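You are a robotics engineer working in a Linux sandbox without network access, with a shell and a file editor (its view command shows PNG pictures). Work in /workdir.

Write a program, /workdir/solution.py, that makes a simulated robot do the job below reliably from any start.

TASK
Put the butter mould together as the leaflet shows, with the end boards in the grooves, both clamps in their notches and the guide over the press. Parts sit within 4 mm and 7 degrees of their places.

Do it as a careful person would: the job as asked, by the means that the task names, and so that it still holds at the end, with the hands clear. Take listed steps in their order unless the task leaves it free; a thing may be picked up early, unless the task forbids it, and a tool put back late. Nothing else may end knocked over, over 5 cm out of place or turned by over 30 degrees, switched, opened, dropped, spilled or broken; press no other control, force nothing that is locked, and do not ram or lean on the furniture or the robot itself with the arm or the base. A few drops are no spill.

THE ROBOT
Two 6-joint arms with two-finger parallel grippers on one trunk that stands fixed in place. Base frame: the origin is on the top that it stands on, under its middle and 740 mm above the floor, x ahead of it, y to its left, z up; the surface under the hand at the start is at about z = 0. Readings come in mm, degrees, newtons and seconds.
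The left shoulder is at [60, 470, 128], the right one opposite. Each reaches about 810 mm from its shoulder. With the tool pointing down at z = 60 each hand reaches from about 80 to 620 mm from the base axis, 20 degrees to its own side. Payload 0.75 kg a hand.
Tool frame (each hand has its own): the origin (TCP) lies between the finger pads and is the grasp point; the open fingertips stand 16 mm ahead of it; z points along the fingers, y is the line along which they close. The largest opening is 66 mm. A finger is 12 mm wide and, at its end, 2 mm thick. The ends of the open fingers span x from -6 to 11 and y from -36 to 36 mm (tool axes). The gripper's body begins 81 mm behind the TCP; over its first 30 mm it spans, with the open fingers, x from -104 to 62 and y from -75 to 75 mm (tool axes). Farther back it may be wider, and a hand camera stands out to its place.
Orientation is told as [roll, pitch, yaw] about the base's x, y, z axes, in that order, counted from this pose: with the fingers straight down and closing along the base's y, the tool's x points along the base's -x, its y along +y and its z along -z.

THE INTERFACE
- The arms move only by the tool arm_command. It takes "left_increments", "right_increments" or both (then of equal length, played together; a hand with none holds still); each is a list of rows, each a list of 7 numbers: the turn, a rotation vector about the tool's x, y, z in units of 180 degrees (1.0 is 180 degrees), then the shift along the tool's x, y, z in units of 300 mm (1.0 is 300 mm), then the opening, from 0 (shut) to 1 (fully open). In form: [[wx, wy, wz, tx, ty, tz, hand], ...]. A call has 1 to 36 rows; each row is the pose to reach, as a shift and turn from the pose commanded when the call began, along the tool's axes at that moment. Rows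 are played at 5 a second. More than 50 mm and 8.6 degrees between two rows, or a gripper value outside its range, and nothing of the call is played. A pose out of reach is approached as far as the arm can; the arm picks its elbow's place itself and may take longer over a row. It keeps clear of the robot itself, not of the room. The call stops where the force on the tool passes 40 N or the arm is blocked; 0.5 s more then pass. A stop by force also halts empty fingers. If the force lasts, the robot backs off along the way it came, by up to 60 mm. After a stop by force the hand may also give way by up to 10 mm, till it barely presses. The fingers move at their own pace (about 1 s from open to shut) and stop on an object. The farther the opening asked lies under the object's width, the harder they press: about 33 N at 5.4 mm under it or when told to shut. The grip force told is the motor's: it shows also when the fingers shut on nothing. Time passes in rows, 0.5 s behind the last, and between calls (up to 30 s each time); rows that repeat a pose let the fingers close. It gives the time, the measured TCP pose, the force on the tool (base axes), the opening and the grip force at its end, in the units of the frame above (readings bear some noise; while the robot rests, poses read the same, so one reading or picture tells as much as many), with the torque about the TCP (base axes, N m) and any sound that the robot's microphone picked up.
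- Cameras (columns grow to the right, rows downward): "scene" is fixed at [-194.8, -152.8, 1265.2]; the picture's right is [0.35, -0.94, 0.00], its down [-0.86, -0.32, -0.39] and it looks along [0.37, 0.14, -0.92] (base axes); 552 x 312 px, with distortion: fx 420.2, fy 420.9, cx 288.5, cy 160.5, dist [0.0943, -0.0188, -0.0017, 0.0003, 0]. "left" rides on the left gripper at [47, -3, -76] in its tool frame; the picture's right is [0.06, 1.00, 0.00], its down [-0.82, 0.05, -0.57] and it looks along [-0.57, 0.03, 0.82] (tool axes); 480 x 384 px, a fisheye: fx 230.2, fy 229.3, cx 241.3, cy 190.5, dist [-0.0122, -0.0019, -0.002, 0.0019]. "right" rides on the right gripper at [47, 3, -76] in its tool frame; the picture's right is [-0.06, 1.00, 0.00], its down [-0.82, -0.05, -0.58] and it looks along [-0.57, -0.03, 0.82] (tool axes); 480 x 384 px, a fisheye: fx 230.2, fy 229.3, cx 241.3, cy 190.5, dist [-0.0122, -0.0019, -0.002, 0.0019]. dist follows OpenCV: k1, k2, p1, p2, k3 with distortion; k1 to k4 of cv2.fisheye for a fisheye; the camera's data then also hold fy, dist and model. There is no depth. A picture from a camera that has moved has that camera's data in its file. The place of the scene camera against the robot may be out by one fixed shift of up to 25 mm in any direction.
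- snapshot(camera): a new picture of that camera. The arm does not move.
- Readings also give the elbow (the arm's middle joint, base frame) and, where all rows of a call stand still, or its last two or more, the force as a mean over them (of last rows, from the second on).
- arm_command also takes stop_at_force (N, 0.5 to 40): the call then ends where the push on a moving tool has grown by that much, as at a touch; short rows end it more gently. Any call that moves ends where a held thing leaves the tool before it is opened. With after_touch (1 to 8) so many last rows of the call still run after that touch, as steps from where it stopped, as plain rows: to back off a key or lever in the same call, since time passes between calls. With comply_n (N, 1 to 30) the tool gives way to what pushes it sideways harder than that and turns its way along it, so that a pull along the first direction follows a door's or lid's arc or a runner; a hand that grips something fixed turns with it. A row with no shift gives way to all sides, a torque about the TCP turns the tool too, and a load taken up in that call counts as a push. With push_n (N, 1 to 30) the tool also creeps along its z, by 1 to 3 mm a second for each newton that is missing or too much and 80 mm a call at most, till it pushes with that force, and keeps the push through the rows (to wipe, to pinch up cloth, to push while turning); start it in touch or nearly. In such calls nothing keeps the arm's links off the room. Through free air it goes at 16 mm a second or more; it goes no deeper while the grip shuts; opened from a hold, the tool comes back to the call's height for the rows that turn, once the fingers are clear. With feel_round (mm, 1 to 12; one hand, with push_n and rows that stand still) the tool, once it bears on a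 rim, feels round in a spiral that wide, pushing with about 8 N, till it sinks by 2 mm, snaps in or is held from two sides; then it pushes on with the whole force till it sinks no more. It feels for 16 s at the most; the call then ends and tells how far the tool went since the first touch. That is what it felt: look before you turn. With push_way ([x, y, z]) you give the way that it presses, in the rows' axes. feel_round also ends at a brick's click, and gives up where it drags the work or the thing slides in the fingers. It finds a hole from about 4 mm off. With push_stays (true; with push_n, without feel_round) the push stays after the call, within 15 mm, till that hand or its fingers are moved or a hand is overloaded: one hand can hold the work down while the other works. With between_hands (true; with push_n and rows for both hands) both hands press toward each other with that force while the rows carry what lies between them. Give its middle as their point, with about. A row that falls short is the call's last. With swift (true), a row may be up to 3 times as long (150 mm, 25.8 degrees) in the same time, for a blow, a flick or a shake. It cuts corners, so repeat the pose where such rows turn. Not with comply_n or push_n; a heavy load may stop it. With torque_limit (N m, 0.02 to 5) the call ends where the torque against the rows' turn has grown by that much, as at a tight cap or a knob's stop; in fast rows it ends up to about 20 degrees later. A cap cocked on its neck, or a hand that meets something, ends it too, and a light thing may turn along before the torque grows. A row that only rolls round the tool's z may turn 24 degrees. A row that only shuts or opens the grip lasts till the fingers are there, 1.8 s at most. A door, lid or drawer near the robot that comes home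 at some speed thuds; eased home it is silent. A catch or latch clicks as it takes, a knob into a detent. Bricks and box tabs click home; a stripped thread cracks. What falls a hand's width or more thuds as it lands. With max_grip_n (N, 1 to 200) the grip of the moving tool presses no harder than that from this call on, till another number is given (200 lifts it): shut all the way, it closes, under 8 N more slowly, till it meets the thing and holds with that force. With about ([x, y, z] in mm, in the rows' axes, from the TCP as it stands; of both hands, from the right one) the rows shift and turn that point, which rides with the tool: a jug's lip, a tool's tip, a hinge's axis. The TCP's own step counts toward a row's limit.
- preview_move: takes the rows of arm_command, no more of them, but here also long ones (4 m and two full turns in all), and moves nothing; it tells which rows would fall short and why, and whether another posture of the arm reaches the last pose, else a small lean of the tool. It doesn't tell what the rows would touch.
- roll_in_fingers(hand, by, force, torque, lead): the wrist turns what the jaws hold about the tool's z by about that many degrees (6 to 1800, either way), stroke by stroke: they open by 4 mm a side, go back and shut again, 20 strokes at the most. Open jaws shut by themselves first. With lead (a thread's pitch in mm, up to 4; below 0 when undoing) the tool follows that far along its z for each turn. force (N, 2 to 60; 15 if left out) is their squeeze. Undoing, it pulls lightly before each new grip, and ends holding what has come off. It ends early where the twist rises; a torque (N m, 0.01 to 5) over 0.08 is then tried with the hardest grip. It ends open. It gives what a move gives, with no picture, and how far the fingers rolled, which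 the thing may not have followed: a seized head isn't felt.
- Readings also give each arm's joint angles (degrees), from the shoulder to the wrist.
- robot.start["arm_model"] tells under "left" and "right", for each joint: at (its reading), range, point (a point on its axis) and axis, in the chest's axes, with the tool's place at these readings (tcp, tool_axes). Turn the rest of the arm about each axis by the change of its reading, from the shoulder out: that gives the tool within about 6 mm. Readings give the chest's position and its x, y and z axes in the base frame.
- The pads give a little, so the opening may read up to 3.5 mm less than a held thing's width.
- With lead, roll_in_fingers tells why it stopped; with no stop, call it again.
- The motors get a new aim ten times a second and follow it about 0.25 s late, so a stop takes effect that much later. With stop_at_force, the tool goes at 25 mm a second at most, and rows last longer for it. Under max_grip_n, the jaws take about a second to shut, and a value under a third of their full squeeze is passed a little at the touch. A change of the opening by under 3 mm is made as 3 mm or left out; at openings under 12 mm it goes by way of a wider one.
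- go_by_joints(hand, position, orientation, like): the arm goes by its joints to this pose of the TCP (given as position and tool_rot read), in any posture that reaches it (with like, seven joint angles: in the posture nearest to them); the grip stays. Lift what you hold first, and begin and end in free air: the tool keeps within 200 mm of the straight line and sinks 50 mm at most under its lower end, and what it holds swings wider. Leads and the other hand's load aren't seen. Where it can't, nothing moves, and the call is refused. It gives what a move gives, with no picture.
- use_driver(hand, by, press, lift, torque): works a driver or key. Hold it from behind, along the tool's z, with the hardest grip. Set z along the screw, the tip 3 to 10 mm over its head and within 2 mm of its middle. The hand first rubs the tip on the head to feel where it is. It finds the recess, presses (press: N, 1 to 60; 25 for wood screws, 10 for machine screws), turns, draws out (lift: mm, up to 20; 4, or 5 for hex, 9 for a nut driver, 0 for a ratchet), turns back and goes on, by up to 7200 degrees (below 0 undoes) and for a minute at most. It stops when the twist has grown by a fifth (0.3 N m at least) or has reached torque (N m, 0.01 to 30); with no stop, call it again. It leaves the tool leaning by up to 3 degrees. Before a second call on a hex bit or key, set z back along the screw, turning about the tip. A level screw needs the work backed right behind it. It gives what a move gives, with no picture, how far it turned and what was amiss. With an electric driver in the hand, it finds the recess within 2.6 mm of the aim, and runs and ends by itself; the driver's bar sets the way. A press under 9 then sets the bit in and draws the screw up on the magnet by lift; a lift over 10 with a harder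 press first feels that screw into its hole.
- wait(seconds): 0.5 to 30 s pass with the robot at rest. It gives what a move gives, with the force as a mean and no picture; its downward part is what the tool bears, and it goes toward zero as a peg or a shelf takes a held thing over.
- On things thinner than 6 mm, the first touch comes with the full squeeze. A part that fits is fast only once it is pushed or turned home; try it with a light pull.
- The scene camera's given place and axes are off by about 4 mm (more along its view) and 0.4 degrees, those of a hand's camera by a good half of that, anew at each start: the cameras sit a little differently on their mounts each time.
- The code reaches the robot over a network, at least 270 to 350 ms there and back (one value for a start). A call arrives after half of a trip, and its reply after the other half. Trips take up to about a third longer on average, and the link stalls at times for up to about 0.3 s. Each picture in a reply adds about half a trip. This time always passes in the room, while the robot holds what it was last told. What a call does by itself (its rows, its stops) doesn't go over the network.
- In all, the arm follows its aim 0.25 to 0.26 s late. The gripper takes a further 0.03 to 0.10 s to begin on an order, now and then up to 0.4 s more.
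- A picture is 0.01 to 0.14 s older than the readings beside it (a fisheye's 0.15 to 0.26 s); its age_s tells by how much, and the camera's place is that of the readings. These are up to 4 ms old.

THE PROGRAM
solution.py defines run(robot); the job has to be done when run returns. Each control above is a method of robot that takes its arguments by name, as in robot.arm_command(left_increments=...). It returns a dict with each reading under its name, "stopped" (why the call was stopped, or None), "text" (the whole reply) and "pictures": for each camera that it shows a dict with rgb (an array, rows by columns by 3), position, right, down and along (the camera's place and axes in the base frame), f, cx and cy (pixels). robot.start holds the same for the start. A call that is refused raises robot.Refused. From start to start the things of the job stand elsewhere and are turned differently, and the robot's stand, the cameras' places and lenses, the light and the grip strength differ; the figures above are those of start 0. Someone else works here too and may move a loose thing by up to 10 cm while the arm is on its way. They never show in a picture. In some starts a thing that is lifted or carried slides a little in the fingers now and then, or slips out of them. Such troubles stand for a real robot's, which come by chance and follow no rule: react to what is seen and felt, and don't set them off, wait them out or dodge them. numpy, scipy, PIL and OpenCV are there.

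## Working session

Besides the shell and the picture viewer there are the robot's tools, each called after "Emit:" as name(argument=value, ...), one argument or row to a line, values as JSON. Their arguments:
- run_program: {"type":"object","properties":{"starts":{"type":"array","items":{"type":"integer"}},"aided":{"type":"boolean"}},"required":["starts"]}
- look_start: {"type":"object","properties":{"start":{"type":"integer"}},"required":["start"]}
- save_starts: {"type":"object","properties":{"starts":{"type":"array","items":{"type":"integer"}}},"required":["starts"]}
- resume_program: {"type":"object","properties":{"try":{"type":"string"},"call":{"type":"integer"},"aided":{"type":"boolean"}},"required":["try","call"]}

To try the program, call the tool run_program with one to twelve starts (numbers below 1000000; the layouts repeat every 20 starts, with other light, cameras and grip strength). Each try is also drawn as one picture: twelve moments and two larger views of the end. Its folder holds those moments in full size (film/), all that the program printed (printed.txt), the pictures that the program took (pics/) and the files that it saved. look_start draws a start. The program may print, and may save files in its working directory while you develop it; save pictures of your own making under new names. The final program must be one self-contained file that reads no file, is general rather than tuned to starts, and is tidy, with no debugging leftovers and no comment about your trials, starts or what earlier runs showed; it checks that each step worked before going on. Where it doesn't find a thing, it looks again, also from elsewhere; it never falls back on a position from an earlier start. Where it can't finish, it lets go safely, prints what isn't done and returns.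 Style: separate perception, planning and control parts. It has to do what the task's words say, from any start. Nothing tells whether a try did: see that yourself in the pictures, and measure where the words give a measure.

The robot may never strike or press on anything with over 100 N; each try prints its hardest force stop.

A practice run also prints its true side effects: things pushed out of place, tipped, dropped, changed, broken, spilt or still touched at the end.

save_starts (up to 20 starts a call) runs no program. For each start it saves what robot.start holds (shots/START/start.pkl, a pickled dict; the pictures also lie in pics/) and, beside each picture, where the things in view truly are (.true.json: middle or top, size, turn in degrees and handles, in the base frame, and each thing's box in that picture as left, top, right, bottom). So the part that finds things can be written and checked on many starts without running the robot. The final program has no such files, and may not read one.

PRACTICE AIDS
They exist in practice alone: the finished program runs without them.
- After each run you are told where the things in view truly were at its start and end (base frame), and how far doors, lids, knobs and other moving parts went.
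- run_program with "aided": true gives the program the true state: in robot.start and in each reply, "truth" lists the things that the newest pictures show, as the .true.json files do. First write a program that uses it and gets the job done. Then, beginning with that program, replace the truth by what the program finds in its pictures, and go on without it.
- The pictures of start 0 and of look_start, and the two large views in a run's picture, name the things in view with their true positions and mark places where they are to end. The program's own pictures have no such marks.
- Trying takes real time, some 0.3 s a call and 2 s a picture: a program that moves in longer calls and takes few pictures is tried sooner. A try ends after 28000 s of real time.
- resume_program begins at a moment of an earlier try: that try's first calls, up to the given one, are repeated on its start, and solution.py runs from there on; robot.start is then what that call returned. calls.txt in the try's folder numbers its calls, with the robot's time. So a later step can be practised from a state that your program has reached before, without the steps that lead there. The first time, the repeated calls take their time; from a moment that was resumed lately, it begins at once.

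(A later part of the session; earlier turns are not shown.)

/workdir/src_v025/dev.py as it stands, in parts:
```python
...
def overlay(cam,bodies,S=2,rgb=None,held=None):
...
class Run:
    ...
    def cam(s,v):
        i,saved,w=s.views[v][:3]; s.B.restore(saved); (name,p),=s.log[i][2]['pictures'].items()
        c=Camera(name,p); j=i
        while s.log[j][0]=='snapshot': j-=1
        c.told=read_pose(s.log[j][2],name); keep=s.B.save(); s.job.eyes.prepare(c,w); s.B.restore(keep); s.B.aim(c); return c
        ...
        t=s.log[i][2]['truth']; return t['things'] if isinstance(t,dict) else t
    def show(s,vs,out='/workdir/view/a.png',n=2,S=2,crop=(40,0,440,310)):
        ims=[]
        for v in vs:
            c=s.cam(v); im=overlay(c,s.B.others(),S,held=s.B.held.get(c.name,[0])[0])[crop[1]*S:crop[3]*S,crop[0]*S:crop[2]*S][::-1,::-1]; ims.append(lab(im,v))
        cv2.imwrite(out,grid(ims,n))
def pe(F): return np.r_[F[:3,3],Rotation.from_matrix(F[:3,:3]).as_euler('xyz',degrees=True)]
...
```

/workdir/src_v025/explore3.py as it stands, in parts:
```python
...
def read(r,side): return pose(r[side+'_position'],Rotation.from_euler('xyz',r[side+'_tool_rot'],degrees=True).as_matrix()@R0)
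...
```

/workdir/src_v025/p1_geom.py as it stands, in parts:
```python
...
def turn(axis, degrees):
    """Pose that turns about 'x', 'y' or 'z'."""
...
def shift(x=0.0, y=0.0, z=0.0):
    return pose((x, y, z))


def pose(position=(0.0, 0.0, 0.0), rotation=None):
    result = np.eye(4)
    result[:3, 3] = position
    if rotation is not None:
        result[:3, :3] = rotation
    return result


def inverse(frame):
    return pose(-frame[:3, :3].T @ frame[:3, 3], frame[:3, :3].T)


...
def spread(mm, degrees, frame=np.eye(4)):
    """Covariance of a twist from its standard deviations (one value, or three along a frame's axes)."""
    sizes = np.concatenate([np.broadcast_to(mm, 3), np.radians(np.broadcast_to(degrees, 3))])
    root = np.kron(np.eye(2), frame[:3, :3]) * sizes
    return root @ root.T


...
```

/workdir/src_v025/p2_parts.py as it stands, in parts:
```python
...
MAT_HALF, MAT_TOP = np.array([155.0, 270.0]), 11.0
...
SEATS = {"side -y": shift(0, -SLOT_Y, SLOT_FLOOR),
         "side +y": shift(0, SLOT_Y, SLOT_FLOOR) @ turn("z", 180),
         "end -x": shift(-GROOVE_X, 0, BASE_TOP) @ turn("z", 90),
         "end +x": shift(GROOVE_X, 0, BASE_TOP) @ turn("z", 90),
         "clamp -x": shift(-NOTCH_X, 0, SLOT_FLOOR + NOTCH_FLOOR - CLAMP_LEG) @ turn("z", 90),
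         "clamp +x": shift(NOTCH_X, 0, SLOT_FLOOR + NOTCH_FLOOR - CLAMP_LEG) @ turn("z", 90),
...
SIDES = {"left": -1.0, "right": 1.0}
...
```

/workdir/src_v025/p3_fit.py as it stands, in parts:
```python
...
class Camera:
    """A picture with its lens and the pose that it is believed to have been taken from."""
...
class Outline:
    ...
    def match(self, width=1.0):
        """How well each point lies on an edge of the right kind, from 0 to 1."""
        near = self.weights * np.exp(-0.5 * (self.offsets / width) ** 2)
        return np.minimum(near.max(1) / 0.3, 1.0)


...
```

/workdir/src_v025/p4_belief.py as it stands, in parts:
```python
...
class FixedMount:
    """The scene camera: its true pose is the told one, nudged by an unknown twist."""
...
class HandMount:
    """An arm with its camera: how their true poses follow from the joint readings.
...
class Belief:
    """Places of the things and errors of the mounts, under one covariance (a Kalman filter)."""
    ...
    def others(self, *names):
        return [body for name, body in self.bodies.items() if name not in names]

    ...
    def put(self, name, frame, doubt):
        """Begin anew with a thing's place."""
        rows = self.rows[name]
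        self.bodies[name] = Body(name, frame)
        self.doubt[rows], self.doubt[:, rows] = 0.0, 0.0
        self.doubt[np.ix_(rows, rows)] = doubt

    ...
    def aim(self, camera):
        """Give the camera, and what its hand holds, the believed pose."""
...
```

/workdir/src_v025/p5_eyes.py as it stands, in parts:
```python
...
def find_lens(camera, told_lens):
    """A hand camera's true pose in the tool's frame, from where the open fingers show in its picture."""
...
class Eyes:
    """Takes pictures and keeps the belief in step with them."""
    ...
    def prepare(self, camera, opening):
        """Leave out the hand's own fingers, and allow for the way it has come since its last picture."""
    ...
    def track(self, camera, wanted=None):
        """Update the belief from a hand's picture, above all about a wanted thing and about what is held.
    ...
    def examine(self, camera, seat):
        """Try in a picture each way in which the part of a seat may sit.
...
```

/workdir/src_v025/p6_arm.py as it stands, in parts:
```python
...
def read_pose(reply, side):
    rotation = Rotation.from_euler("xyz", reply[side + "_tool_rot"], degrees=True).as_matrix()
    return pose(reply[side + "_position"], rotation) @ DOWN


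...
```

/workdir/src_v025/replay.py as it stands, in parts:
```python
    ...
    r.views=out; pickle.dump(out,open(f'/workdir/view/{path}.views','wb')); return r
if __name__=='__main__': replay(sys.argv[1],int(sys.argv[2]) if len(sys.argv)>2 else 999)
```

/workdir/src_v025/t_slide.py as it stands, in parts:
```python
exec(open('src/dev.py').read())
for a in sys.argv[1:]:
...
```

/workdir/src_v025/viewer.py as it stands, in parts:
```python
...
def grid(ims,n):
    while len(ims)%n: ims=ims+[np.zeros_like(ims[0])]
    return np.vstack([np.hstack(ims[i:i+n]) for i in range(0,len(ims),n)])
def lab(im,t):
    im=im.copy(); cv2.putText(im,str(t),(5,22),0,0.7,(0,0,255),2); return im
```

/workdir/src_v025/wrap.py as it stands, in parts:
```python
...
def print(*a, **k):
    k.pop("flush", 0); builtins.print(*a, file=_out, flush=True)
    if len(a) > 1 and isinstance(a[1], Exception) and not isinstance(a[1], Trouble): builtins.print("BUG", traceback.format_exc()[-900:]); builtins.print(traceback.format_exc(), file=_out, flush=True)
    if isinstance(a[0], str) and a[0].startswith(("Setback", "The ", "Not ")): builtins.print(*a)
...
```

```bash
cd /workdir && cat src/p3_fit.py
```

```text
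# ======================================================================================
# Perception: cameras and the fit of shapes to the edges in a picture
# ======================================================================================

GAMMA = 2.2
WORK_AREA = np.array([(70.0, -470.0), (600.0, 470.0)])
MAT_AREA = np.array([(180.0, -160.0), (470.0, 160.0)])         # where the mat's middle is looked for
FELT, TABLE, UNKNOWN = map(MATERIALS.index, ("felt", "table", "unknown"))


def tones(rgb):
    """Log brightness and two log colour ratios: their steps don't depend on the light."""
    log = np.log(np.maximum(np.asarray(rgb, np.float32), 0) + 8.0)
    return np.stack([log @ np.float32([0.35, 0.5, 0.15]), log[..., 0] - log[..., 1], log[..., 1] - log[..., 2]], -1)


PALETTE = tones(list(COLOURS.values()))


class Camera:
    """A picture with its lens and the pose that it is believed to have been taken from."""

    def __init__(self, name, picture):
        self.name = name
        self.light = cv2.GaussianBlur((np.asarray(picture["rgb"], np.float32) / 255) ** GAMMA, (0, 0), 0.6)
        self.rgb = 255 * self.light ** (1 / GAMMA)
        self.focal = np.array([picture["f"], picture.get("fy", picture["f"])], float)
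        self.centre = np.array([picture["cx"], picture["cy"]], float)
        self.lens = np.array(picture.get("dist", np.zeros(5)), float)
        self.fisheye = picture.get("model") == "fisheye"
        axes = np.array([picture["right"], picture["down"], picture["along"]], float).T
        self.told = pose(picture["position"], Rotation.from_matrix(axes).as_matrix())
        self.frame = self.told.copy()
        self.field = np.zeros(self.rgb.shape[:2], np.uint8)
        self.field[2:-2, 2:-2] = 1
        if self.fisheye:
            rows, columns = np.indices(self.field.shape)
            self.field[(np.hypot(columns - self.centre[0], rows - self.centre[1]) > 1.05 * self.focal[0])
                       | (rows > self.centre[1] + 0.6 * self.focal[1])] = 0
        self.usable = self.field.copy()            # the part of the field that no finger covers
        self.jaws = (np.eye(4), 0.0)               # the camera's pose in the tool's frame, and the opening

    def hide(self, points, margin):
        """Leave out what a convex thing covers, and some pixels round it."""
        hull = cv2.convexHull(np.rint(self.project(points)).astype(np.int32))
        cv2.fillConvexPoly(self.usable, hull, 0)
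        cv2.polylines(self.usable, [hull], True, 0, 2 * margin)

    def between_fingers(self, points):
        """Which of the points lie between the fingers' faces, where the camera always sees them."""
        lens, opening = self.jaws
        return np.abs(apply(lens @ inverse(self.frame), points)[:, 1]) < opening / 2 + 1.6

    def rays(self, pixels):
        """Directions in the room that pixels look along."""
        angles = np.linspace(0.0, 1.45 if self.fisheye else 0.9, 60)
        fan = apply(self.frame, 100 * np.stack([np.sin(angles), 0 * angles, np.cos(angles)], 1))
        offsets = (pixels - self.centre) / self.focal
        radii = (self.project(fan)[:, 0] - self.centre[0]) / self.focal[0]
        angle = np.interp(np.linalg.norm(offsets, axis=1), radii, angles)
        return np.hstack([unit(offsets) * np.sin(angle)[:, None], np.cos(angle)[:, None]]) @ self.frame[:3, :3].T

    def project(self, points):
        local = apply(inverse(self.frame), points)
        k = self.lens
        if self.fisheye:
            radius = np.hypot(local[..., 0], local[..., 1]) + 1e-9
            angle = np.minimum(np.arctan2(radius, local[..., 2]), 1.6)
            bent = angle * np.polyval([k[3], k[2], k[1], k[0], 1.0], angle ** 2)
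            return self.centre + self.focal * local[..., :2] * (bent / radius)[..., None]
        x, y = np.moveaxis(np.clip(local[..., :2] / np.maximum(local[..., 2:], 1.0), -1.5, 1.5), -1, 0)
        square = x * x + y * y
        gain = np.polyval([k[4], k[1], k[0], 1.0], square)
        return self.centre + self.focal * np.stack([x * gain + 2 * k[2] * x * y + k[3] * (square + 2 * x * x),
                                                    y * gain + k[2] * (square + 2 * y * y) + 2 * k[3] * x * y], -1)

    def sample(self, pixels, image=None):
        """The amount of light (or an image's values) at pixels (rows by columns by 2)."""
        return cv2.remap(self.light if image is None else image, pixels.astype(np.float32), None,
                         cv2.INTER_LINEAR if image is None else cv2.INTER_NEAREST)


class Body:
    """One of the things, somewhere in the room."""

    def __init__(self, name, frame):
        self.name, self.kind, self.frame = name, kind_of(name), frame
        self.shape = SHAPES[self.kind]

    @property
    def middle(self):
        return apply(self.frame, self.shape.middle)


def cast(bodies, origin, rays):
    """Distance, normal and material of what each ray meets first; the table lies behind it all."""
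    depth = np.where(rays[:, 2] < -1e-6, -(origin[2] + 1.0) / np.minimum(rays[:, 2], -1e-6), 1e5)
    spots = (origin + depth[:, None] * rays)[:, :2]
    known = ((spots > WORK_AREA[0]) & (spots < WORK_AREA[1])).all(1)
    normals, material = np.tile((0.0, 0.0, 1.0), (len(rays), 1)), np.where(known, TABLE, UNKNOWN)
    for body in bodies:
        rotation = body.frame[:3, :3]
        hit, normal, stuff = body.shape.cast(apply(inverse(body.frame), origin), rays @ rotation)
        nearer = hit < depth
        depth[nearer], normals[nearer], material[nearer] = hit[nearer], normal[nearer] @ rotation.T, stuff[nearer]
    return depth, normals, material


def heights_under(bodies, points):
    """The height of whatever shows at these points from straight above."""
    eye = np.array([*WORK_AREA.mean(0), 2e4])
    rays = unit(points.reshape(-1, 3) * (1, 1, 0) - eye)
    return np.maximum(eye[2] + cast(bodies, eye, rays)[0] * rays[:, 2], 0.0).reshape(points.shape[:-1])


class Outline:
    """The edge points of one body that should show in a picture, and the edges found beside them."""

    STEP = 0.5                                     # pixels between the samples across an edge
    READING = 25.0                                 # pixels of an edge that are worth one reading
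    LEAST_WORTH = 1 / 12                           # neighbouring edge points share their errors
    ANY_EDGE = 0.2                                 # what a strong edge of an unexpected kind still counts
    CLUTTER = 0.25                                 # how well a point matches by chance
    CHANCE = np.array([0.30, 0.09, 0.13])          # how far a tone step may differ from the model's
    SHADOW = np.array([1.0, -0.15, -0.3])          # wood gets richer in colour as it gets darker

    def __init__(self, camera, body, scene, limit=420, held=False):
        self.body, self.field = body, camera.field if held else camera.usable
        index = self._visible(camera, scene, limit, held)
        self._expect(camera, scene, index)
        self.count = len(self.points)

    def _visible(self, camera, scene, limit, held):
        """The numbers of the shape's edge points that the camera sees."""
        shape, frame, eye = self.body.shape, self.body.frame, camera.frame[:3, 3]
        facing = np.einsum("ijk,ik->ij", shape.normals, apply(inverse(frame), eye) - shape.points) > 0
        index = np.flatnonzero(facing.any(1) & ~(shape.curved & facing.all(1)))
        points = apply(frame, shape.points[index])
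        pixels = camera.project(points)[None]
        keep = camera.sample(pixels, camera.usable)[0] > 0
        if held:
            keep |= camera.between_fingers(points) & (camera.sample(pixels, camera.field)[0] > 0)
        index, points = index[keep][:3 * limit], points[keep][:3 * limit]
        return index[cast(scene, eye, unit(points - eye))[0] > np.linalg.norm(points - eye, axis=1) - 0.6][:limit]

    def _expect(self, camera, scene, index):
        """Keep the points at which the tone should change; note by how much, and how surely."""
        shape, frame, eye = self.body.shape, self.body.frame, camera.frame[:3, 3]
        points, tangents = apply(frame, shape.points[index]), shape.tangents[index] @ frame[:3, :3].T
        ranges = np.linalg.norm(points - eye, axis=1)
        sideways = np.cross(unit(points - eye), tangents)
        pixel = unit(sideways) * (ranges / camera.focal[0])[:, None]
        rays = unit(points + np.array([-1.8, -0.1, 0.1, 1.8])[:, None, None] * pixel - eye)
        hits = cast(scene, eye, rays.reshape(-1, 3))
        depth, normals, material = (each.reshape(4, len(points), *each.shape[1:]) for each in hits)
        spots = depth[..., None] * rays
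        own, whole = (self._step(spots[pair], normals[pair], material[pair]) for pair in ([1, 2], [0, 3]))
        size, pixels = np.linalg.norm(whole / self.CHANCE, axis=1), camera.project(points)
        beside_finger = camera.sample(pixels[None], camera.usable)[0] == 0 if len(points) else np.zeros(0, bool)
        vague = (material[1:3] == UNKNOWN).any(0) | (beside_finger & (np.abs(depth[1] - depth[2]) > 5))
        keep = vague | ((size > 0.5) & (np.einsum("ij,ij->i", own, whole / self.CHANCE ** 2) > 0.5 * size ** 2))
        keep &= np.linalg.norm(sideways, axis=1) > 0.25
        span = spots[3] - spots[0]
        hollow = (np.einsum("ij,ij->i", span, normals[0]) > 0.05) & (np.einsum("ij,ij->i", span, normals[3]) < -0.05)
        hollow &= np.linalg.norm(span, axis=1) < 12 * np.linalg.norm(pixel, axis=1) + 2
        self.points, self.pixels, self.step, self.vague = points[keep], pixels[keep], whole[keep], vague[keep]
        self.stray = np.where(vague, 0.2, np.where(hollow, 0.5, np.clip(0.3 / np.maximum(size, 0.1), 0.04, 0.5)))[keep]
        along = (camera.project(self.points + 0.1 * tangents[keep]) - self.pixels) / 0.1
        edge, pitch = shape.edge[index[keep]], np.linalg.norm(along, axis=1) * shape.spacing / self.READING
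        self.worth = np.maximum(np.minimum(pitch, np.sqrt(pitch / np.bincount(edge)[edge])), self.LEAST_WORTH)
        self.along = unit(along)
        self.across = self.along[:, ::-1] * [1.0, -1.0]
        side = camera.project(self.points + pixel[keep]) - self.pixels
        self.across *= np.sign(np.einsum("ij,ij->i", self.across, side))[:, None]
        moved = camera.project(self.points + 0.1 * np.eye(3)[:, None]) - self.pixels
        self.gain = np.einsum("kij,ij->ik", moved, self.across) / 0.1

    def _step(self, spots, normals, material):
        """The step in tone between two surfaces: steep ones and those that lie deeper are darker."""
        deeper = np.minimum((spots[..., 2].max(0) - spots[..., 2]) / 15, 1.0)
        light = np.log(0.74 + 0.26 * normals[..., 2]) - 0.22 * deeper
        tone = PALETTE[material] + light[..., None] * self.SHADOW
        return tone[1] - tone[0]

    def search(self, camera, reach):
        """Offsets and weights of the best edges across each point."""
        pad = 4
        half = int(reach / self.STEP) + pad
        offsets = np.arange(-half, half + 1) * self.STEP
        line = self.pixels[:, None] + offsets[None, :, None] * self.across[:, None]
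        profile = np.mean([camera.sample(line + k * self.along[:, None]) for k in (-1.2, 0.0, 1.2)], axis=0)
        slope = np.linalg.norm(profile[:, 2:] - profile[:, :-2], axis=2)
        before, here, after = slope[:, pad - 2:-pad], slope[:, pad - 1:-pad + 1], slope[:, pad:-pad + 2]
        tone = tones(255 * profile ** (1 / GAMMA))
        seen = tone[:, 2 * pad:] - tone[:, :-2 * pad]
        size = ((seen / self.CHANCE) ** 2).sum(2)
        misfit = self._misfit(seen, self.step[:, None])
        alike = np.exp(-0.5 * misfit / (1.0 + 0.08 * size)) * size / (size + 0.35)
        alike = np.maximum(alike, self.ANY_EDGE * size / (size + 4.0))
        weight = np.where(self.vague[:, None], 0.6 * size / (size + 1.0), alike)
        weight *= here / (here + 0.03 * profile[:, pad:-pad].mean(2) + 0.002)
        weight *= (here >= before) & (here > after) & (camera.sample(line[:, pad:-pad], self.field) > 0)
        exact = offsets[pad:-pad] + self.STEP * 0.5 * (after - before) / np.maximum(2 * here - before - after, 1e-6)
        best = np.argsort(-weight, axis=1)[:, :max(3, int(reach / 3))]
        self.weights = np.take_along_axis(weight, best, 1)
        self.offsets = np.where(self.weights > 0, np.take_along_axis(exact, best, 1), 0.0)

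    def _misfit(self, seen, model):
        """How unlike the model's step a seen one is; it may be weaker or stronger."""
        size = ((model / self.CHANCE) ** 2).sum(2) + 1e-9
        scale = np.clip((seen * model / self.CHANCE ** 2).sum(2) / size, 0.45, 3.0)
        return (((seen - scale[..., None] * model) / self.CHANCE) ** 2).sum(2)

    def jacobian(self, pivot):
        """Pixels across each edge for a twist of the body about a pivot."""
        return np.hstack([self.gain, np.cross(self.points - pivot, self.gain)])

    def match(self, width=1.0):
        """How well each point lies on an edge of the right kind, from 0 to 1."""
        near = self.weights * np.exp(-0.5 * (self.offsets / width) ** 2)
        return np.minimum(near.max(1) / 0.3, 1.0)


def agreement(camera, bodies, scene):
    """How much better than by chance the bodies' edges lie on those of the picture (a log likelihood)."""
    total = 0.0
    for outline in (Outline(camera, body, scene, 2000) for body in bodies):
        if outline.count:
            outline.search(camera, 3.0)
            total += outline.worth @ np.log(outline.match() * (1 - outline.stray) / Outline.CLUTTER + outline.stray)
    return total


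class Fit:
    """Moves a camera and some bodies, within their joint covariance, till their edges fit the picture.

    The state is the camera's twist about a pivot, then each body's twist about its middle. Held bodies
    ride with the camera. Afterwards quality tells for each body what share of its edge points was
    found, and shown how many of them there are.
    """

    def __init__(self, camera, pivot, bodies, prior, scene, held=()):
        self.camera, self.pivot, self.bodies, self.scene, self.held = camera, pivot, bodies, scene, held
        self.information, self.covariance, self.state = np.linalg.inv(prior), prior, np.zeros(len(prior))
        self.starts = [camera.frame] + [body.frame for body in bodies]
        self.grips = [inverse(camera.frame) @ body.frame for body in held]
        self.random = np.random.default_rng(1)
        if self._linearise():
            swing = np.sqrt(np.einsum("ij,jk,ik->i", self.jacobian, prior, self.jacobian))
            self._run(float(np.clip(3.0 * np.percentile(swing, 85), 3.0, 60.0)))
        else:
            self._seek(3.0)
        self.shown = {o.body.name: o.count for o in self.outlines}
        self.trust = {o.body.name: -np.log(o.stray) @ o.worth for o in self.outlines}
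        self.found = {o.body.name: -np.log(o.stray) @ (o.worth * o.match()) if o.count else 0.0 for o in self.outlines}
        self.merit = self._score(np.zeros(len(prior)), 0.8) if len(self.jacobian) else 0.0

    def quality(self, *names):
        """The share of these bodies' edge points that were found, the plain ones counting more."""
        return sum(self.found[name] for name in names) / (sum(self.trust[name] for name in names) + 1e-6)

    def _run(self, reach):
        reaches = [reach / 2.3 ** k for k in range(4) if reach / 2.3 ** k > 4.0] + [3.0, 3.0]
        for reach in reaches:
            self._seek(reach)
            step = self._search(reach) if reach > 4 else np.zeros(len(self.state))
            self._set(self.state + self._refine(step, (1.5, 1.0, 0.7) if reach > 4 else (1.0, 0.7, 0.5, 0.5)))
            if not self._linearise():
                break
        self._seek(3.0)

    def _set(self, state):
        self.state = state
        self.camera.frame = nudged(self.starts[0], state[:6], self.pivot)
        carried = self.camera.frame @ inverse(self.starts[0])
        for body, grip in zip(self.held, self.grips):
            body.frame = self.camera.frame @ grip
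        for k, body in enumerate(self.bodies, 1):
            body.frame = nudged(self.starts[k], state[6 * k:6 * k + 6], apply(self.starts[k], body.shape.middle))
            if body in self.held:
                body.frame = carried @ body.frame

    def _linearise(self):
        self.outlines = [Outline(self.camera, body, self.scene, held=body in self.held) for body in self.bodies]
        blocks = []
        for k, outline in enumerate(self.outlines, 1):
            block = np.zeros((outline.count, len(self.state)))
            if outline.count:
                block[:, 6 * k:6 * k + 6] = outline.jacobian(outline.body.middle)
                if outline.body not in self.held:
                    block[:, :6] = -outline.jacobian(self.pivot + self.state[:3])
            blocks.append(block)
        self.jacobian = np.vstack(blocks)
        return len(self.jacobian) >= 12

    def _seek(self, reach):
        seen = [outline for outline in self.outlines if outline.count]
        for outline in seen:
            outline.search(self.camera, reach)
        if seen:
            self.offsets, self.stray = np.vstack([o.offsets for o in seen]), np.concatenate([o.stray for o in seen])
            self.worth = np.concatenate([o.worth for o in seen])
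            self.weights = np.vstack([o.weights for o in seen]) * (1 - self.stray[:, None]) / Outline.CLUTTER

    def _near(self, step, width):
        misses = self.offsets - (self.jacobian @ step)[:, None]
        return misses, self.weights * np.exp(-0.5 * (misses / width) ** 2)

    def _score(self, step, width):
        state = self.state + step
        edges = self.worth @ np.log(self._near(step, width)[1].max(1) + self.stray)
        return edges - 0.5 * state @ self.information @ state

    def _refine(self, step, widths):
        for width in widths:
            misses, near = self._near(step, width)
            share = near * (self.worth / (near.sum(1) + self.stray) / (0.45 * width) ** 2)[:, None]
            normal = (self.jacobian.T * share.sum(1)) @ self.jacobian + self.information
            pull = self.jacobian.T @ (share * misses).sum(1) - self.information @ (self.state + step)
            step = step + np.linalg.solve(normal, pull)
        self.covariance = np.linalg.inv(normal)
        return step

    def _search(self, reach, draws=500, tries=6):
        """The best of many random steps, each drawn onto the nearest edges."""
        rows = self.random.permutation(len(self.jacobian))[:400]
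        width = max(1.5, reach / 8)
        grid = np.arange(-int(reach) - 3, int(reach) + 4)
        near = self.weights[rows, :, None] * np.exp(-0.5 * ((self.offsets[rows, :, None] - grid) / width) ** 2)
        table = np.log1p(near.max(1) / self.stray[rows, None]) * self.worth[rows, None]
        table[:, [0, -1]] = 0.0
        within_reach = self.jacobian.T @ self.jacobian / len(self.jacobian) * 4 / reach ** 2
        limited = np.linalg.inv(self.information + within_reach)
        root = np.linalg.cholesky(limited)
        steps = np.zeros((1, len(self.state)))
        for size in (1.0, 0.5, 0.25):
            parents = steps[np.arange(draws) % len(steps)]
            steps = np.vstack([steps, parents + size * self.random.standard_normal(parents.shape) @ root.T])
            columns = np.clip(np.rint(steps @ self.jacobian[rows].T).astype(int) - grid[0], 0, len(grid) - 1)
            steps = steps[np.argsort(-table[np.arange(len(rows)), columns].sum(1))[:25]]
        starts = [np.zeros(len(self.state))] + list(steps[::4][:tries])
        ends = [self._refine(step, (1.5 * width, width, width, 1.5, 1.0)) for step in starts]
        return max(ends, key=lambda step: self._score(step, 1.0))
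```

```bash
cd /workdir && cat src/p4_belief.py src/p2_parts.py
```

```text
# ======================================================================================
# Perception: what is believed about the things and about the errors of the arms and cameras
# ======================================================================================

class FixedMount:
    """The scene camera: its true pose is the told one, nudged by an unknown twist."""

    def __init__(self):
        self.doubt, self.errors = spread(11.0, 0.4), np.zeros(6)

    def camera(self, told, errors):
        return nudged(told, errors)

    def pivot(self, told):
        return told[:3, 3] + self.errors[:3]


class HandMount:
    """An arm with its camera: how their true poses follow from the joint readings.

    The errors are the joints' offsets and three twists: of the shoulder, of the hand on the wrist,
    and a small remainder at the tool, which holds only near the posture where it was seen.
    """

    SHOULDER, WRIST, REMAINDER = slice(6, 12), slice(12, 18), slice(18, 24)
    REMAINDER_DOUBT = spread(0.6, 0.15)

    def __init__(self, side, lens):
        self.side, self.errors = side, np.zeros(24)
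        self.lens = lens                           # the camera's pose in the tool's frame
        self.doubt = block_diag(np.diag(np.radians([1.3, 1.0, 1.0, 2.8, 2.2, 3.8]) ** 2),
                                spread(3.0, 0.35), spread(1.2, 0.25), self.REMAINDER_DOUBT)

    def _ends(self, errors):
        return (nudged(np.eye(4), errors[self.SHOULDER], shoulder(self.side)),
                motion(errors[self.WRIST] + errors[self.REMAINDER]))

    def tool(self, joints, errors=None):
        errors = self.errors if errors is None else errors
        first, last = self._ends(errors)
        return first @ tool_pose(self.side, joints + np.degrees(errors[:6])) @ last

    def joints(self, tool):
        """The readings at which the tool truly has this pose."""
        first, last = self._ends(self.errors)
        return joint_angles(self.side, inverse(first) @ tool @ inverse(last)) - np.degrees(self.errors[:6])

    def camera(self, told, errors):
        """The camera's true pose for a told pose of the tool."""
        return self.tool(joint_angles(self.side, told), errors) @ self.lens

    def pivot(self, told):
        return self.tool(joint_angles(self.side, told))[:3, 3]


class Belief:
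    """Places of the things and errors of the mounts, under one covariance (a Kalman filter)."""

    def __init__(self, mounts):
        self.mounts, self.bodies = mounts, {}
        self.held = {}                             # for a hand: (name, pose in its camera's frame)
        blocks = {**{name: mount.doubt for name, mount in mounts.items()}, **{name: np.eye(6) for name in NAMES}}
        self.doubt = block_diag(*blocks.values())
        ends = np.cumsum([len(block) for block in blocks.values()])
        self.rows = {name: np.arange(end - len(block), end) for (name, block), end in zip(blocks.items(), ends)}

    def __getitem__(self, name):
        return self.bodies[name]

    def others(self, *names):
        return [body for name, body in self.bodies.items() if name not in names]

    def save(self):
        return ({name: body.frame for name, body in self.bodies.items()},
                {name: mount.errors for name, mount in self.mounts.items()}, dict(self.held), self.doubt.copy())

    def restore(self, saved):
        frames, errors, held, doubt = saved
        self.held = dict(held)
        self.bodies, self.doubt = {name: Body(name, frame) for name, frame in frames.items()}, doubt.copy()
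        for name, mount in self.mounts.items():
            mount.errors = errors[name]

    def put(self, name, frame, doubt):
        """Begin anew with a thing's place."""
        rows = self.rows[name]
        self.bodies[name] = Body(name, frame)
        self.doubt[rows], self.doubt[:, rows] = 0.0, 0.0
        self.doubt[np.ix_(rows, rows)] = doubt

    def attach(self, name, frame, carrier, doubt, kept=0.0):
        """A thing sits in another one, within a doubt of this frame; keep only a share of what else is known of it."""
        rows, link = self.rows[name], np.eye(len(self.doubt))
        middle = pose(SHAPES[kind_of(name)].middle)
        twist = kept * twist_between(frame @ middle, self[name].frame @ middle) if kept else np.zeros(6)
        self.bodies[name] = Body(name, nudged(frame @ middle, twist) @ inverse(middle))
        link[rows] *= kept
        link[np.ix_(rows, self.rows[carrier])] = (1 - kept) * lever(self[name].middle - self[carrier].middle)
        self.doubt = link @ self.doubt @ link.T
        self.loosen([name], (1 - kept ** 2) * doubt)

    def loosen(self, names, doubt):
        """Allow that these things have moved together, by a twist about the first one's middle."""
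        link = np.zeros((len(self.doubt), 6))
        for name in names:
            link[self.rows[name]] = lever(self[name].middle - self[names[0]].middle)
        self.doubt += link @ doubt @ link.T

    def fade(self, side, kept):
        """Keep only a share of what is known about an arm's local remainder."""
        mount, scale = self.mounts[side], np.ones(len(self.doubt))
        rows = self.rows[side][mount.REMAINDER]
        scale[rows] = kept
        mount.errors = mount.errors * scale[self.rows[side]]
        self.doubt *= np.outer(scale, scale)
        self.doubt[np.ix_(rows, rows)] += (1 - kept ** 2) * mount.REMAINDER_DOUBT

    def unsettle(self, side, doubt):
        """Allow that an arm is farther from its believed pose than was thought."""
        rows = self.rows[side][self.mounts[side].REMAINDER]
        self.doubt[np.ix_(rows, rows)] += doubt

    def aim(self, camera):
        """Give the camera, and what its hand holds, the believed pose."""
        mount = self.mounts[camera.name]
        camera.frame = mount.camera(camera.told, mount.errors)
        if camera.name in self.held:
            name, grip = self.held[camera.name]
            rows, axes = self.rows[name], np.kron(np.eye(2), (camera.frame @ grip @ inverse(self[name].frame))[:3, :3])
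            self.doubt[rows] = axes @ self.doubt[rows]
            self.doubt[:, rows] = self.doubt[:, rows] @ axes.T
            self[name].frame = camera.frame @ grip

    def observe(self, camera, names):
        """Take in what a picture's edges tell about these things and the camera. Returns the fit."""
        mount, bodies = self.mounts[camera.name], [self[name] for name in names]
        self.aim(camera)
        start, pivot = camera.frame, mount.pivot(camera.told)
        link = np.zeros((6 + 6 * len(names), len(self.doubt)))
        for row, step in zip(self.rows[camera.name], 1e-4 * np.eye(len(mount.errors))):
            change = mount.camera(camera.told, mount.errors + step) @ inverse(start)
            link[:6, row] = 1e4 * np.concatenate([apply(change, pivot) - pivot, twist_between(np.eye(4), change)[3:]])
        for k, name in enumerate(names, 1):
            link[6 * k:6 * k + 6, self.rows[name]] = np.eye(6)
        prior = link @ self.doubt @ link.T + block_diag(*[spread(0.02, 0.005)] * (1 + len(names)))
        held = [self[self.held[camera.name][0]]] if camera.name in self.held else []
        fit = Fit(camera, pivot, bodies, prior, self.others(), held)
        for body in held:
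            self.held[camera.name] = (body.name, inverse(camera.frame) @ body.frame)
        gain = self.doubt @ link.T @ np.linalg.inv(prior)
        self.doubt -= gain @ (prior - fit.covariance) @ gain.T
        self.doubt = (self.doubt + self.doubt.T) / 2
        change = gain @ fit.state
        for body in self.others(*names):
            body.frame = nudged(body.frame, change[self.rows[body.name]], body.middle)
        for name, each in self.mounts.items():
            each.errors = each.errors + change[self.rows[name]]
        self._absorb(mount, camera, link[:6, self.rows[camera.name]], pivot)
        return fit

    @staticmethod
    def _absorb(mount, camera, link, pivot):
        """Large changes aren't quite linear: adjust the errors till they give the fitted camera pose."""
        for _ in range(2):
            rest = camera.frame @ inverse(mount.camera(camera.told, mount.errors))
            twist = np.concatenate([apply(rest, pivot) - pivot, twist_between(np.eye(4), rest)[3:]])
            mount.errors = mount.errors + mount.doubt @ link.T @ np.linalg.solve(link @ mount.doubt @ link.T, twist)


# ======================================================================================
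# Geometry: the mould's parts (origin under the middle, x along the length) and the mat
# ======================================================================================

MAT_HALF, MAT_TOP = np.array([155.0, 270.0]), 11.0
LEAFLET_X = 215.0                                  # the leaflet stands beyond this, in the mat's frame
BASE_TOP, SLOT_FLOOR, SLOT_Y = 24.0, 15.0, 42.0
SIDE_TOP, NOTCH_FLOOR, GROOVE_X, NOTCH_X = 74.0, 66.0, 60.0, 77.0
CLAMP_LEG, GUIDE_LEG = 20.0, 12.0
FOOT = 1.5                                         # bevelled lower edges show this much higher

SIDE_RACKS = [shift(-55, 165, MAT_TOP) @ turn("z", 180), shift(-55, 240, MAT_TOP)]
END_RACKS = [shift(-100, -170, MAT_TOP), shift(-100, -235, MAT_TOP)]

# The parts' places in the base's frame, in the leaflet's order.
SEATS = {"side -y": shift(0, -SLOT_Y, SLOT_FLOOR),
         "side +y": shift(0, SLOT_Y, SLOT_FLOOR) @ turn("z", 180),
         "end -x": shift(-GROOVE_X, 0, BASE_TOP) @ turn("z", 90),
         "end +x": shift(GROOVE_X, 0, BASE_TOP) @ turn("z", 90),
         "clamp -x": shift(-NOTCH_X, 0, SLOT_FLOOR + NOTCH_FLOOR - CLAMP_LEG) @ turn("z", 90),
         "clamp +x": shift(NOTCH_X, 0, SLOT_FLOOR + NOTCH_FLOOR - CLAMP_LEG) @ turn("z", 90),
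         "press": shift(0, 0, BASE_TOP),
         "guide": shift(0, 0, SLOT_FLOOR + SIDE_TOP - GUIDE_LEG) @ turn("z", 90)}


def mat_pieces():
    x, y = MAT_HALF
    pieces = [box((-x, x), (-y, y), (0, MAT_TOP - 1), "rack"),
              box((0.5 - x, x - 0.5), (0.5 - y, y - 0.5), (MAT_TOP - 1, MAT_TOP), "felt")]
    for rack in SIDE_RACKS:
        pieces += placed(mirrored([box((-50, 50), (7.5, 15.5), (0, 12), "rack")], 1), rack)
    for rack in END_RACKS:
        pieces += placed(mirrored([box((-25, 25), (5.5, 13.5), (0, 12), "rack")], 1), rack)
    return pieces


def base_pieces():
    end, inner, outer, lip = 90.6, SLOT_Y - 7.5, SLOT_Y + 7.5, BASE_TOP - 1.5
    length, deep, paint = (-end, end), (SLOT_FLOOR, lip), (BASE_TOP - 1, BASE_TOP + 0.02)
    bed = [(side * y, z) for side in (-1, 1) for y, z in ((inner, SLOT_FLOOR), (inner, lip), (inner - 1.5, BASE_TOP))]
    border = [(outer, SLOT_FLOOR), (outer, lip), (outer + 1.5, BASE_TOP), (68, BASE_TOP), (68, SLOT_FLOOR)]
    pieces = [box((-108, 108), (-68, 68), (FOOT, SLOT_FLOOR), "wood"), prism(bed, 0, length, "wood")]
    pieces += mirrored([box((end, 108), (-68, 68), (SLOT_FLOOR, BASE_TOP), "wood")], 0)
    rim = prism(border, 0, length, "wood")
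    shadow = [box(length, (inner, outer), (SLOT_FLOOR - 1, SLOT_FLOOR + 0.02), "slot"),
              box(length, (inner - 1, inner + 0.02), deep, "slot"),
              box(length, (outer - 0.02, outer + 1), deep, "slot")]
    shadow += mirrored([box((end - 0.02, end + 1), (inner, outer), (SLOT_FLOOR, BASE_TOP - 0.02), "slot")], 0)
    pieces += mirrored([rim, *shadow, box((-45, 45), (26, 27.3), paint, "print")], 1)
    pieces += mirrored([box((46, 47.3), (-25, 25), paint, "print")], 0)
    petal = [prism([(4, 0), (13, 3.4), (21.5, 0), (13, -3.4)], 2, paint, "print")]
    for angle in range(0, 360, 45):
        pieces += placed(petal, turn("z", angle))
    return pieces


def side_pieces():
    """The grooves are in the face toward +y."""
    thick, high = (-7, 7), (FOOT, SIDE_TOP)
    groove, notch = (GROOVE_X - 5.5, GROOVE_X + 5.5), (NOTCH_X - 7.5, NOTCH_X + 7.5)
    half = [box(groove, (-7, 2.5), high, "wood"), box(groove, (2, 2.52), (FOOT + 0.02, SIDE_TOP - 0.02), "groove"),
            box((groove[1], notch[0]), thick, high, "wood"), box(notch, thick, (FOOT, NOTCH_FLOOR), "wood"),
            box((notch[1], 90), thick, high, "wood")]
    return [box((-groove[0], groove[0]), thick, high, "wood")] + mirrored(half, 0)


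def end_pieces():
    return [box((-39, 39), (-5, 5), (FOOT, 65), "pale")]


def clamp_pieces():
    leg = prism([(49.5, CLAMP_LEG), (63, CLAMP_LEG), (63, 0), (52.5, 0), (49.5, 5)], 1, (-7, 7), "dark")
    return [box((-63, 63), (-7, 7), (CLAMP_LEG, 38), "dark")] + mirrored([leg], 0)


def press_pieces():
    return [box((-54, 54), (-34, 34), (FOOT, 12), "wood"), round_piece([(14, 12), (9.5, 22)], "wood"),
            round_piece([(9.5, 22), (9.5, 68)], "wood"),
            round_piece([(9.5, 66), (14, 72), (14, 94), (9, 99), (3, 100)], "wood")]


def guide_pieces():
    high, c, s = (GUIDE_LEG, 28), math.cos(math.radians(15)), math.sin(math.radians(15))
    sector = [prism([(15.5, 0), (24, 0), (24 * c, 24 * s), (15.5 * c, 15.5 * s)], 2, high, "pale")]
    ring = [piece for angle in range(0, 360, 15) for piece in placed(sector, turn("z", angle))]
    leg = prism([(50, GUIDE_LEG), (62, GUIDE_LEG), (62, 0), (53, 0), (50, 4)], 1, (-11, 11), "pale")
    return ring + mirrored([box((20, 62), (-11, 11), high, "pale"), leg], 0)


SHAPES = {"mat": Shape(mat_pieces(), 4.0), "base": Shape(base_pieces()), "side": Shape(side_pieces()),
          "end": Shape(end_pieces()), "clamp": Shape(clamp_pieces()), "press": Shape(press_pieces()),
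          "guide": Shape(guide_pieces())}
RACKS = Shape(mat_pieces()[2:], 50.0)
NAMES = ["mat", "base", "side 1", "side 2", "end 1", "end 2", "clamp 1", "clamp 2", "press", "guide"]


def kind_of(name):
    return name.split()[0]


def half_turns(kind):
    """The turns that leave a part looking the same."""
    return [np.eye(4)] if kind == "side" else [np.eye(4), turn("z", 180)]


def resting_poses(kind):
    """The ways a thing may stand or lie on z = 0, with its middle over the origin; the upright one first."""
    shape, poses = SHAPES[kind], [np.eye(4)]
    tipped = {"side": (("x", 90), ("x", -90)), "end": (("x", 90), ("y", 90)), "clamp": (("x", 90), ("x", 180)),
              "press": (("x", 104), ("y", 116)), "guide": (("x", 43), ("x", 90), ("x", 180))}
    for rotation in (turn(*way) for way in tipped.get(kind, ())):
        poses.append(shift(*-apply(rotation, shape.middle)[:2], -apply(rotation, shape.corners)[:, 2].min()) @ rotation)
    return poses


# ======================================================================================
# Geometry: the arms (six joints, from the shoulder to the wrist) and their grippers
# ======================================================================================

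SIDES = {"left": -1.0, "right": 1.0}
DOWN = turn("y", 180)                              # the tool's pose at zero roll, pitch and yaw
ELBOW_OFFSET, UPPER_ARM, FOREARM, HAND = 59.5, 300.0, 300.0, 199.8
FULL_OPENING, FINGERTIP = 66.0, 16.0
LENS = np.array([47.0, 0.0, -76.0])                # about where a hand's camera is in the tool's frame


def shoulder(side):
    return np.array([60.0, -470.0 * SIDES[side], 128.0])


def tool_pose(side, joints):
    sign, q = SIDES[side], joints
    return (pose(shoulder(side)) @ turn("z", sign * q[0]) @ turn("y", q[1]) @ shift(ELBOW_OFFSET, 0, UPPER_ARM)
            @ turn("y", q[2]) @ shift(z=FOREARM) @ turn("z", sign * q[3]) @ turn("y", q[4])
            @ turn("z", sign * q[5]) @ shift(z=HAND))


def joint_angles(side, tool):
    """The joints for a tool pose, elbow up; out of reach they give the stretched arm."""
    sign, upper = SIDES[side], math.hypot(ELBOW_OFFSET, UPPER_ARM)
    wrist = tool[:3, 3] - HAND * tool[:3, 2] - shoulder(side)
    swing = math.degrees(math.atan2(wrist[1], wrist[0]))
    bend = math.acos(max(-1.0, min(1.0, (wrist @ wrist - upper ** 2 - FOREARM ** 2) / (2 * upper * FOREARM))))
    offset = math.atan2(ELBOW_OFFSET, UPPER_ARM)
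    raised = (math.atan2(math.hypot(wrist[0], wrist[1]), wrist[2]) - offset
              - math.atan2(FOREARM * math.sin(bend), upper + FOREARM * math.cos(bend)))
    rest = (turn("z", swing) @ turn("y", math.degrees(raised + bend + offset)))[:3, :3].T @ tool[:3, :3]
    return np.degrees([sign * math.radians(swing), raised, bend + offset, sign * math.atan2(rest[1, 2], rest[0, 2]),
                       math.acos(max(-1.0, min(1.0, rest[2, 2]))), sign * math.atan2(rest[2, 1], -rest[2, 0])])


def arm_hulls(side, joints):
    """Sets of points whose convex hulls together cover an arm."""
    top, tool = shoulder(side), tool_pose(side, joints)
    elbow = apply(pose(top) @ turn("z", SIDES[side] * joints[0]) @ turn("y", joints[1]), (ELBOW_OFFSET, 0, UPPER_ARM))
    line = [top * (1, 1, 0), top, elbow, *apply(tool, [(0, 0, -HAND), (0, 0, -45)])]
    ball = unit(np.array(list(itertools.product((-1.0, 0.0, 1.0), repeat=3))))
    return [centre + radius * ball for start, end, radius in zip(line, line[1:], (85, 52, 48, 68))
            for centre in np.linspace(start, end, 7)]


def slack(joints):
    """How far the joints are from the limits that the program keeps to; below zero beyond them."""
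    low, high = np.array([-40, -80, 20, -130, 12, -170]), np.array([110, 68, 150, 130, 123, 170])
    return float(min((joints - low).min(), (high - joints).min()))


FINGER_PIECES = [(np.array([(x, y, FINGERTIP) for x in (-1, 8.5) for y in (-0.4, 1.6)]
                           + [(x, y, -46) for x in (-22.8, 22.5) for y in (5.5, 22.5)]), "finger"),
                 box((-27, 28), (5.5, 24), (-81, -46), "finger")]
SHAPES["fingers"] = Shape(mirrored(placed(FINGER_PIECES[:1], shift(y=FULL_OPENING / 2)), 1), 1.0)
FINGER = Shape(FINGER_PIECES, 20.0)
PALM = Shape([box((-64, 64), (-77, 77), (-150, -81), "dark"), box((-120, -64), (-30, 30), (-150, -81), "dark")], 50.0)


def finger_points(opening, points=FINGER.skin):
    """Points of both fingers in the tool's frame."""
    one = points + (0, opening / 2, 0)
    return one, one * (1, -1, 1)
```

```bash
cd /workdir && export OMP_NUM_THREADS=1 && diff src_v021/p9_job.py src/p9_job.py | head -120; diff src_v021/p3_fit.py src/p3_fit.py | head -40; diff src_v021/p2_parts.py src/p2_parts.py; diff src_v021/p4_belief.py src/p4_belief.py; cat > src/t_alarm.py <<'E'
exec(open('src/dev.py').read())
np.set_printoptions(precision=1)
from PIL import Image
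def pic(run,n,cam=None):
    f=glob.glob(f'runs/{run}/pics/{n:03d}_{cam or "*"}.png')[0]; p=json.load(open(f[:-4]+'.json')) if glob.glob(f[:-4]+'.json') else {}
    p['rgb']=np.array(Image.open(f).convert('RGB')); return f.split('_')[-1][:-4],p
TOLD={s:pose((47,-3*-SIDES[s]*1,-76),Rotation.from_matrix(np.array([[-0.06*SIDES[s],1,0],[-0.82,-0.05*SIDES[s],-0.575],[-0.57,-0.03*SIDES[s],0.82]]).T).as_matrix()) for s in SIDES}
def setup(run,base,mat,parts):
    s0=pickle.load(open('shots/0/start.pkl','rb')); mounts={}; tl={}
    for s in SIDES:
        tl[s]=inverse(read_pose(s0,s))@Camera(s,s0['pictures'][s]).told
        mounts[s]=HandMount(s,find_lens(Camera(s,pic(run,0,s)[1]),tl[s]))
    B=Belief({'scene':FixedMount(),**mounts}); E=Eyes(None,B)
    B.put('mat',shift(*mat[:2])@turn('z',mat[2]+90),spread((1,1,.1),(.02,.02,.4)))
    B.put('base',shift(*base[:2],MAT_TOP)@turn('z',base[2]),spread((2,2,.3),(.2,.2,1)))
    for seat,n in parts.items(): E.seat(n,seat,B['base'].frame@SEATS[seat])
    E.firm|={'mat','base'}
    def cam(n):
        s,p=pic(run,n); c=Camera(s,p); c.told=c.told@inverse(tl[s]); E.prepare(c,66.); B.aim(c); return c
    return B,E,cam
def go(run,base,mat,parts,nums,out):
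    B,E,cam=setup(run,base,mat,parts); ims=[]
    for rep in range(2):
        for n in nums:
            c=cam(n); v=E.track(c,'base')
            if rep:
                print(run,n,v,'q%.2f'%E.match['base'],pe(B['base'].frame))
                for seat in parts:
                    r=E.examine(c,seat); print('    ',seat,(r[0],round(r[1],2)) if r else None)
                ims.append(lab(overlay(c,B.others(),2)[:620,80:880],n))
    cv2.imwrite(out,grid(ims,2))
if __name__=='__main__':
    S={'side -y':'side 1','side +y':'side 2'}
    go('025_start149',(276,-15,13),(344,-4,-92),S,[108,112,116,120],'view/a.png')
    go('025_start145',(258,-52,-26),(323,-28,-88),{**S,'end +x':'end 1'},[146,149,151,153],'view/b.png')
E
python3 src/t_alarm.py
```

```text
80a81,82
>         for name in self.loose():
>             self.eyes.lies_in_seat(name)
115,116c117
<         seats = [seat for seat in self.missing() if kind_of(seat) == kind_of(name)]
<         goals = {seat: seat_frame(belief, seat, self.eyes.seated) for seat in seats}
---
>         goals = {seat: seat_frame(belief, seat, self.eyes.seated) for seat in self.eyes.free_seats(kind_of(name))}
205,216c206,212
<         belief, seated = self.belief, self.eyes.seated
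<         name = seated[seat]
<         if way is not None:
<             belief.attach(name, belief["base"].frame @ SEATS[seat] @ way, "base", spread(1.0, 1.5))
<             if kind_of(seat) == "side" and lean(way) > 12:
<                 upright = seat_frame(belief, seat, seated)
<                 self.hands.straighten(name, plan_straightening(self.arms.values(), upright), upright)
<                 return
<         while seat in seated:
<             _, part = seated.popitem()
<             if part != name:
<                 self.set_aside(part)
---
>         belief, seated, order = self.belief, self.eyes.seated, list(SEATS)
>         name, leans = seated[seat], kind_of(seat) == "side" and way is not None and lean(way) > 12
>         if not leans:
>             for other in reversed(order[order.index(seat):]):
>                 if other in seated and kind_of(other) != kind_of(seat):
>                     self.set_aside(seated[other])
>             self.eyes.unseat(name)
218a215,219
>         else:
>             belief.attach(name, belief["base"].frame @ SEATS[seat] @ way, "base", spread(1.0, 1.5))
>         if leans:
>             upright = seat_frame(belief, seat, seated)
>             self.hands.straighten(name, plan_straightening(self.arms.values(), upright), upright)
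025_start149 108 {'mat': np.True_, 'base': np.True_, 'side 1': np.True_, 'side 2': np.True_} q0.82 [276.7 -14.9  10.9  -0.1   0.   13.3]
     side -y (array([  4.1,   0.7,  -1. ,   3.7, -24.8, -57.1,  -2. ]), np.float64(0.91))
     side +y (array([  0.9, -14.5, -12.6,  -9.8, -22.4, -45.5,  -1.2]), np.float64(0.74))
025_start149 112 {'mat': np.True_, 'base': np.True_, 'side 1': np.True_, 'side 2': np.True_} q0.86 [276.7 -14.9  10.9  -0.1   0.   13.4]
     side -y (array([  8.8,   0.2,   1.1,   6.3, -14.9, -35.1,   2.9]), np.float64(0.97))
     side +y (array([ -2.6, -25.8,  -9.6, -11.7, -25.1, -51. ,   1.5]), np.float64(0.77))
025_start149 116 {'mat': np.True_, 'base': np.True_, 'side 1': np.True_, 'side 2': np.True_} q0.69 [276.7 -14.8  10.9  -0.1   0.   13.2]
     side -y (array([-23.5, -15.6, -23.2,  -4.9, -24.8, -41.8, -20.3]), np.float64(0.76))
     side +y (array([  1.2,   0.1,  -3.7,  -3.5, -10. , -18.6,  -5.3]), np.float64(0.87))
025_start149 120 {'mat': np.True_, 'base': np.True_, 'side 1': np.True_, 'side 2': np.True_} q0.81 [276.7 -14.8  10.9  -0.1   0.   13.3]
     side -y (array([ -1.8,   1.3,  -3.6,   1.1, -25.7, -40.7,  -9.9]), np.float64(0.76))
     side +y (array([  3. ,  -6.9, -18.9,  -0.6,  -6. , -45.4,  -0.7]), np.float64(0.82))
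025_start145 146 {'mat': np.True_, 'base': np.True_, 'side 1': np.True_, 'side 2': np.True_, 'end 1': np.True_} q0.89 [258.1 -50.5  11.2  -0.3  -0.1 -26. ]
     side -y (array([  9.4, -13. ,   3.7,  -5.8, -25.8, -31. ,  -3.5]), np.float64(0.9))
     side +y (array([ -7.2, -27.5,  -7. , -10.2, -36.3, -40.3,   1.3]), np.float64(0.82))
     end +x (array([ 6.5, -3.4, -6.3, -6.1, -9.1]), np.float64(0.99))
025_start145 149 {'mat': np.True_, 'base': np.True_, 'side 1': np.True_, 'side 2': np.True_, 'end 1': np.True_} q0.90 [258.3 -50.6  11.2  -0.3  -0.1 -26. ]
     side -y (array([ 12.1, -10.3,   2.8,   1.1, -27.3, -31.1,  -4. ]), np.float64(0.92))
     side +y (array([  8.9, -28.6,  -1. ,  -6.7, -39.2, -48.3,  10.4]), np.float64(0.93))
     end +x (array([ 1.7, -2.4, -6. , -6.8, -5.9]), np.float64(0.93))
025_start145 151 {'mat': np.True_, 'base': np.True_, 'side 1': np.True_, 'side 2': np.True_, 'end 1': np.True_} q0.88 [258.1 -50.5  11.1  -0.3  -0.1 -26. ]
     side -y (array([ 14.5,   4.2,  11.3,   4.3, -17.5, -35.7,   5.1]), np.float64(0.92))
     side +y (array([  4. , -16.9,  -6.4, -11.2, -21.2, -43.7,   2.2]), np.float64(0.81))
     end +x (array([  3.2, -10.9, -13.3, -13. , -16.2]), np.float64(0.93))
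025_start145 153 {'mat': np.True_, 'base': np.True_, 'side 1': np.True_, 'side 2': np.True_, 'end 1': np.True_} q0.91 [258.1 -50.7  11.2  -0.4  -0.1 -26. ]
     side -y (array([  8. ,   5.8,   2.8,   5.6, -12.3, -23.6,  -0.9]), np.float64(0.96))
     side +y (array([  8.1, -25.3,  -6.4,  -3.1, -27.3, -40.4,   9.7]), np.float64(0.87))
     end +x (array([ 4.5, -5.9, -3.6, -3.6, -5.9]), np.float64(0.9))
```

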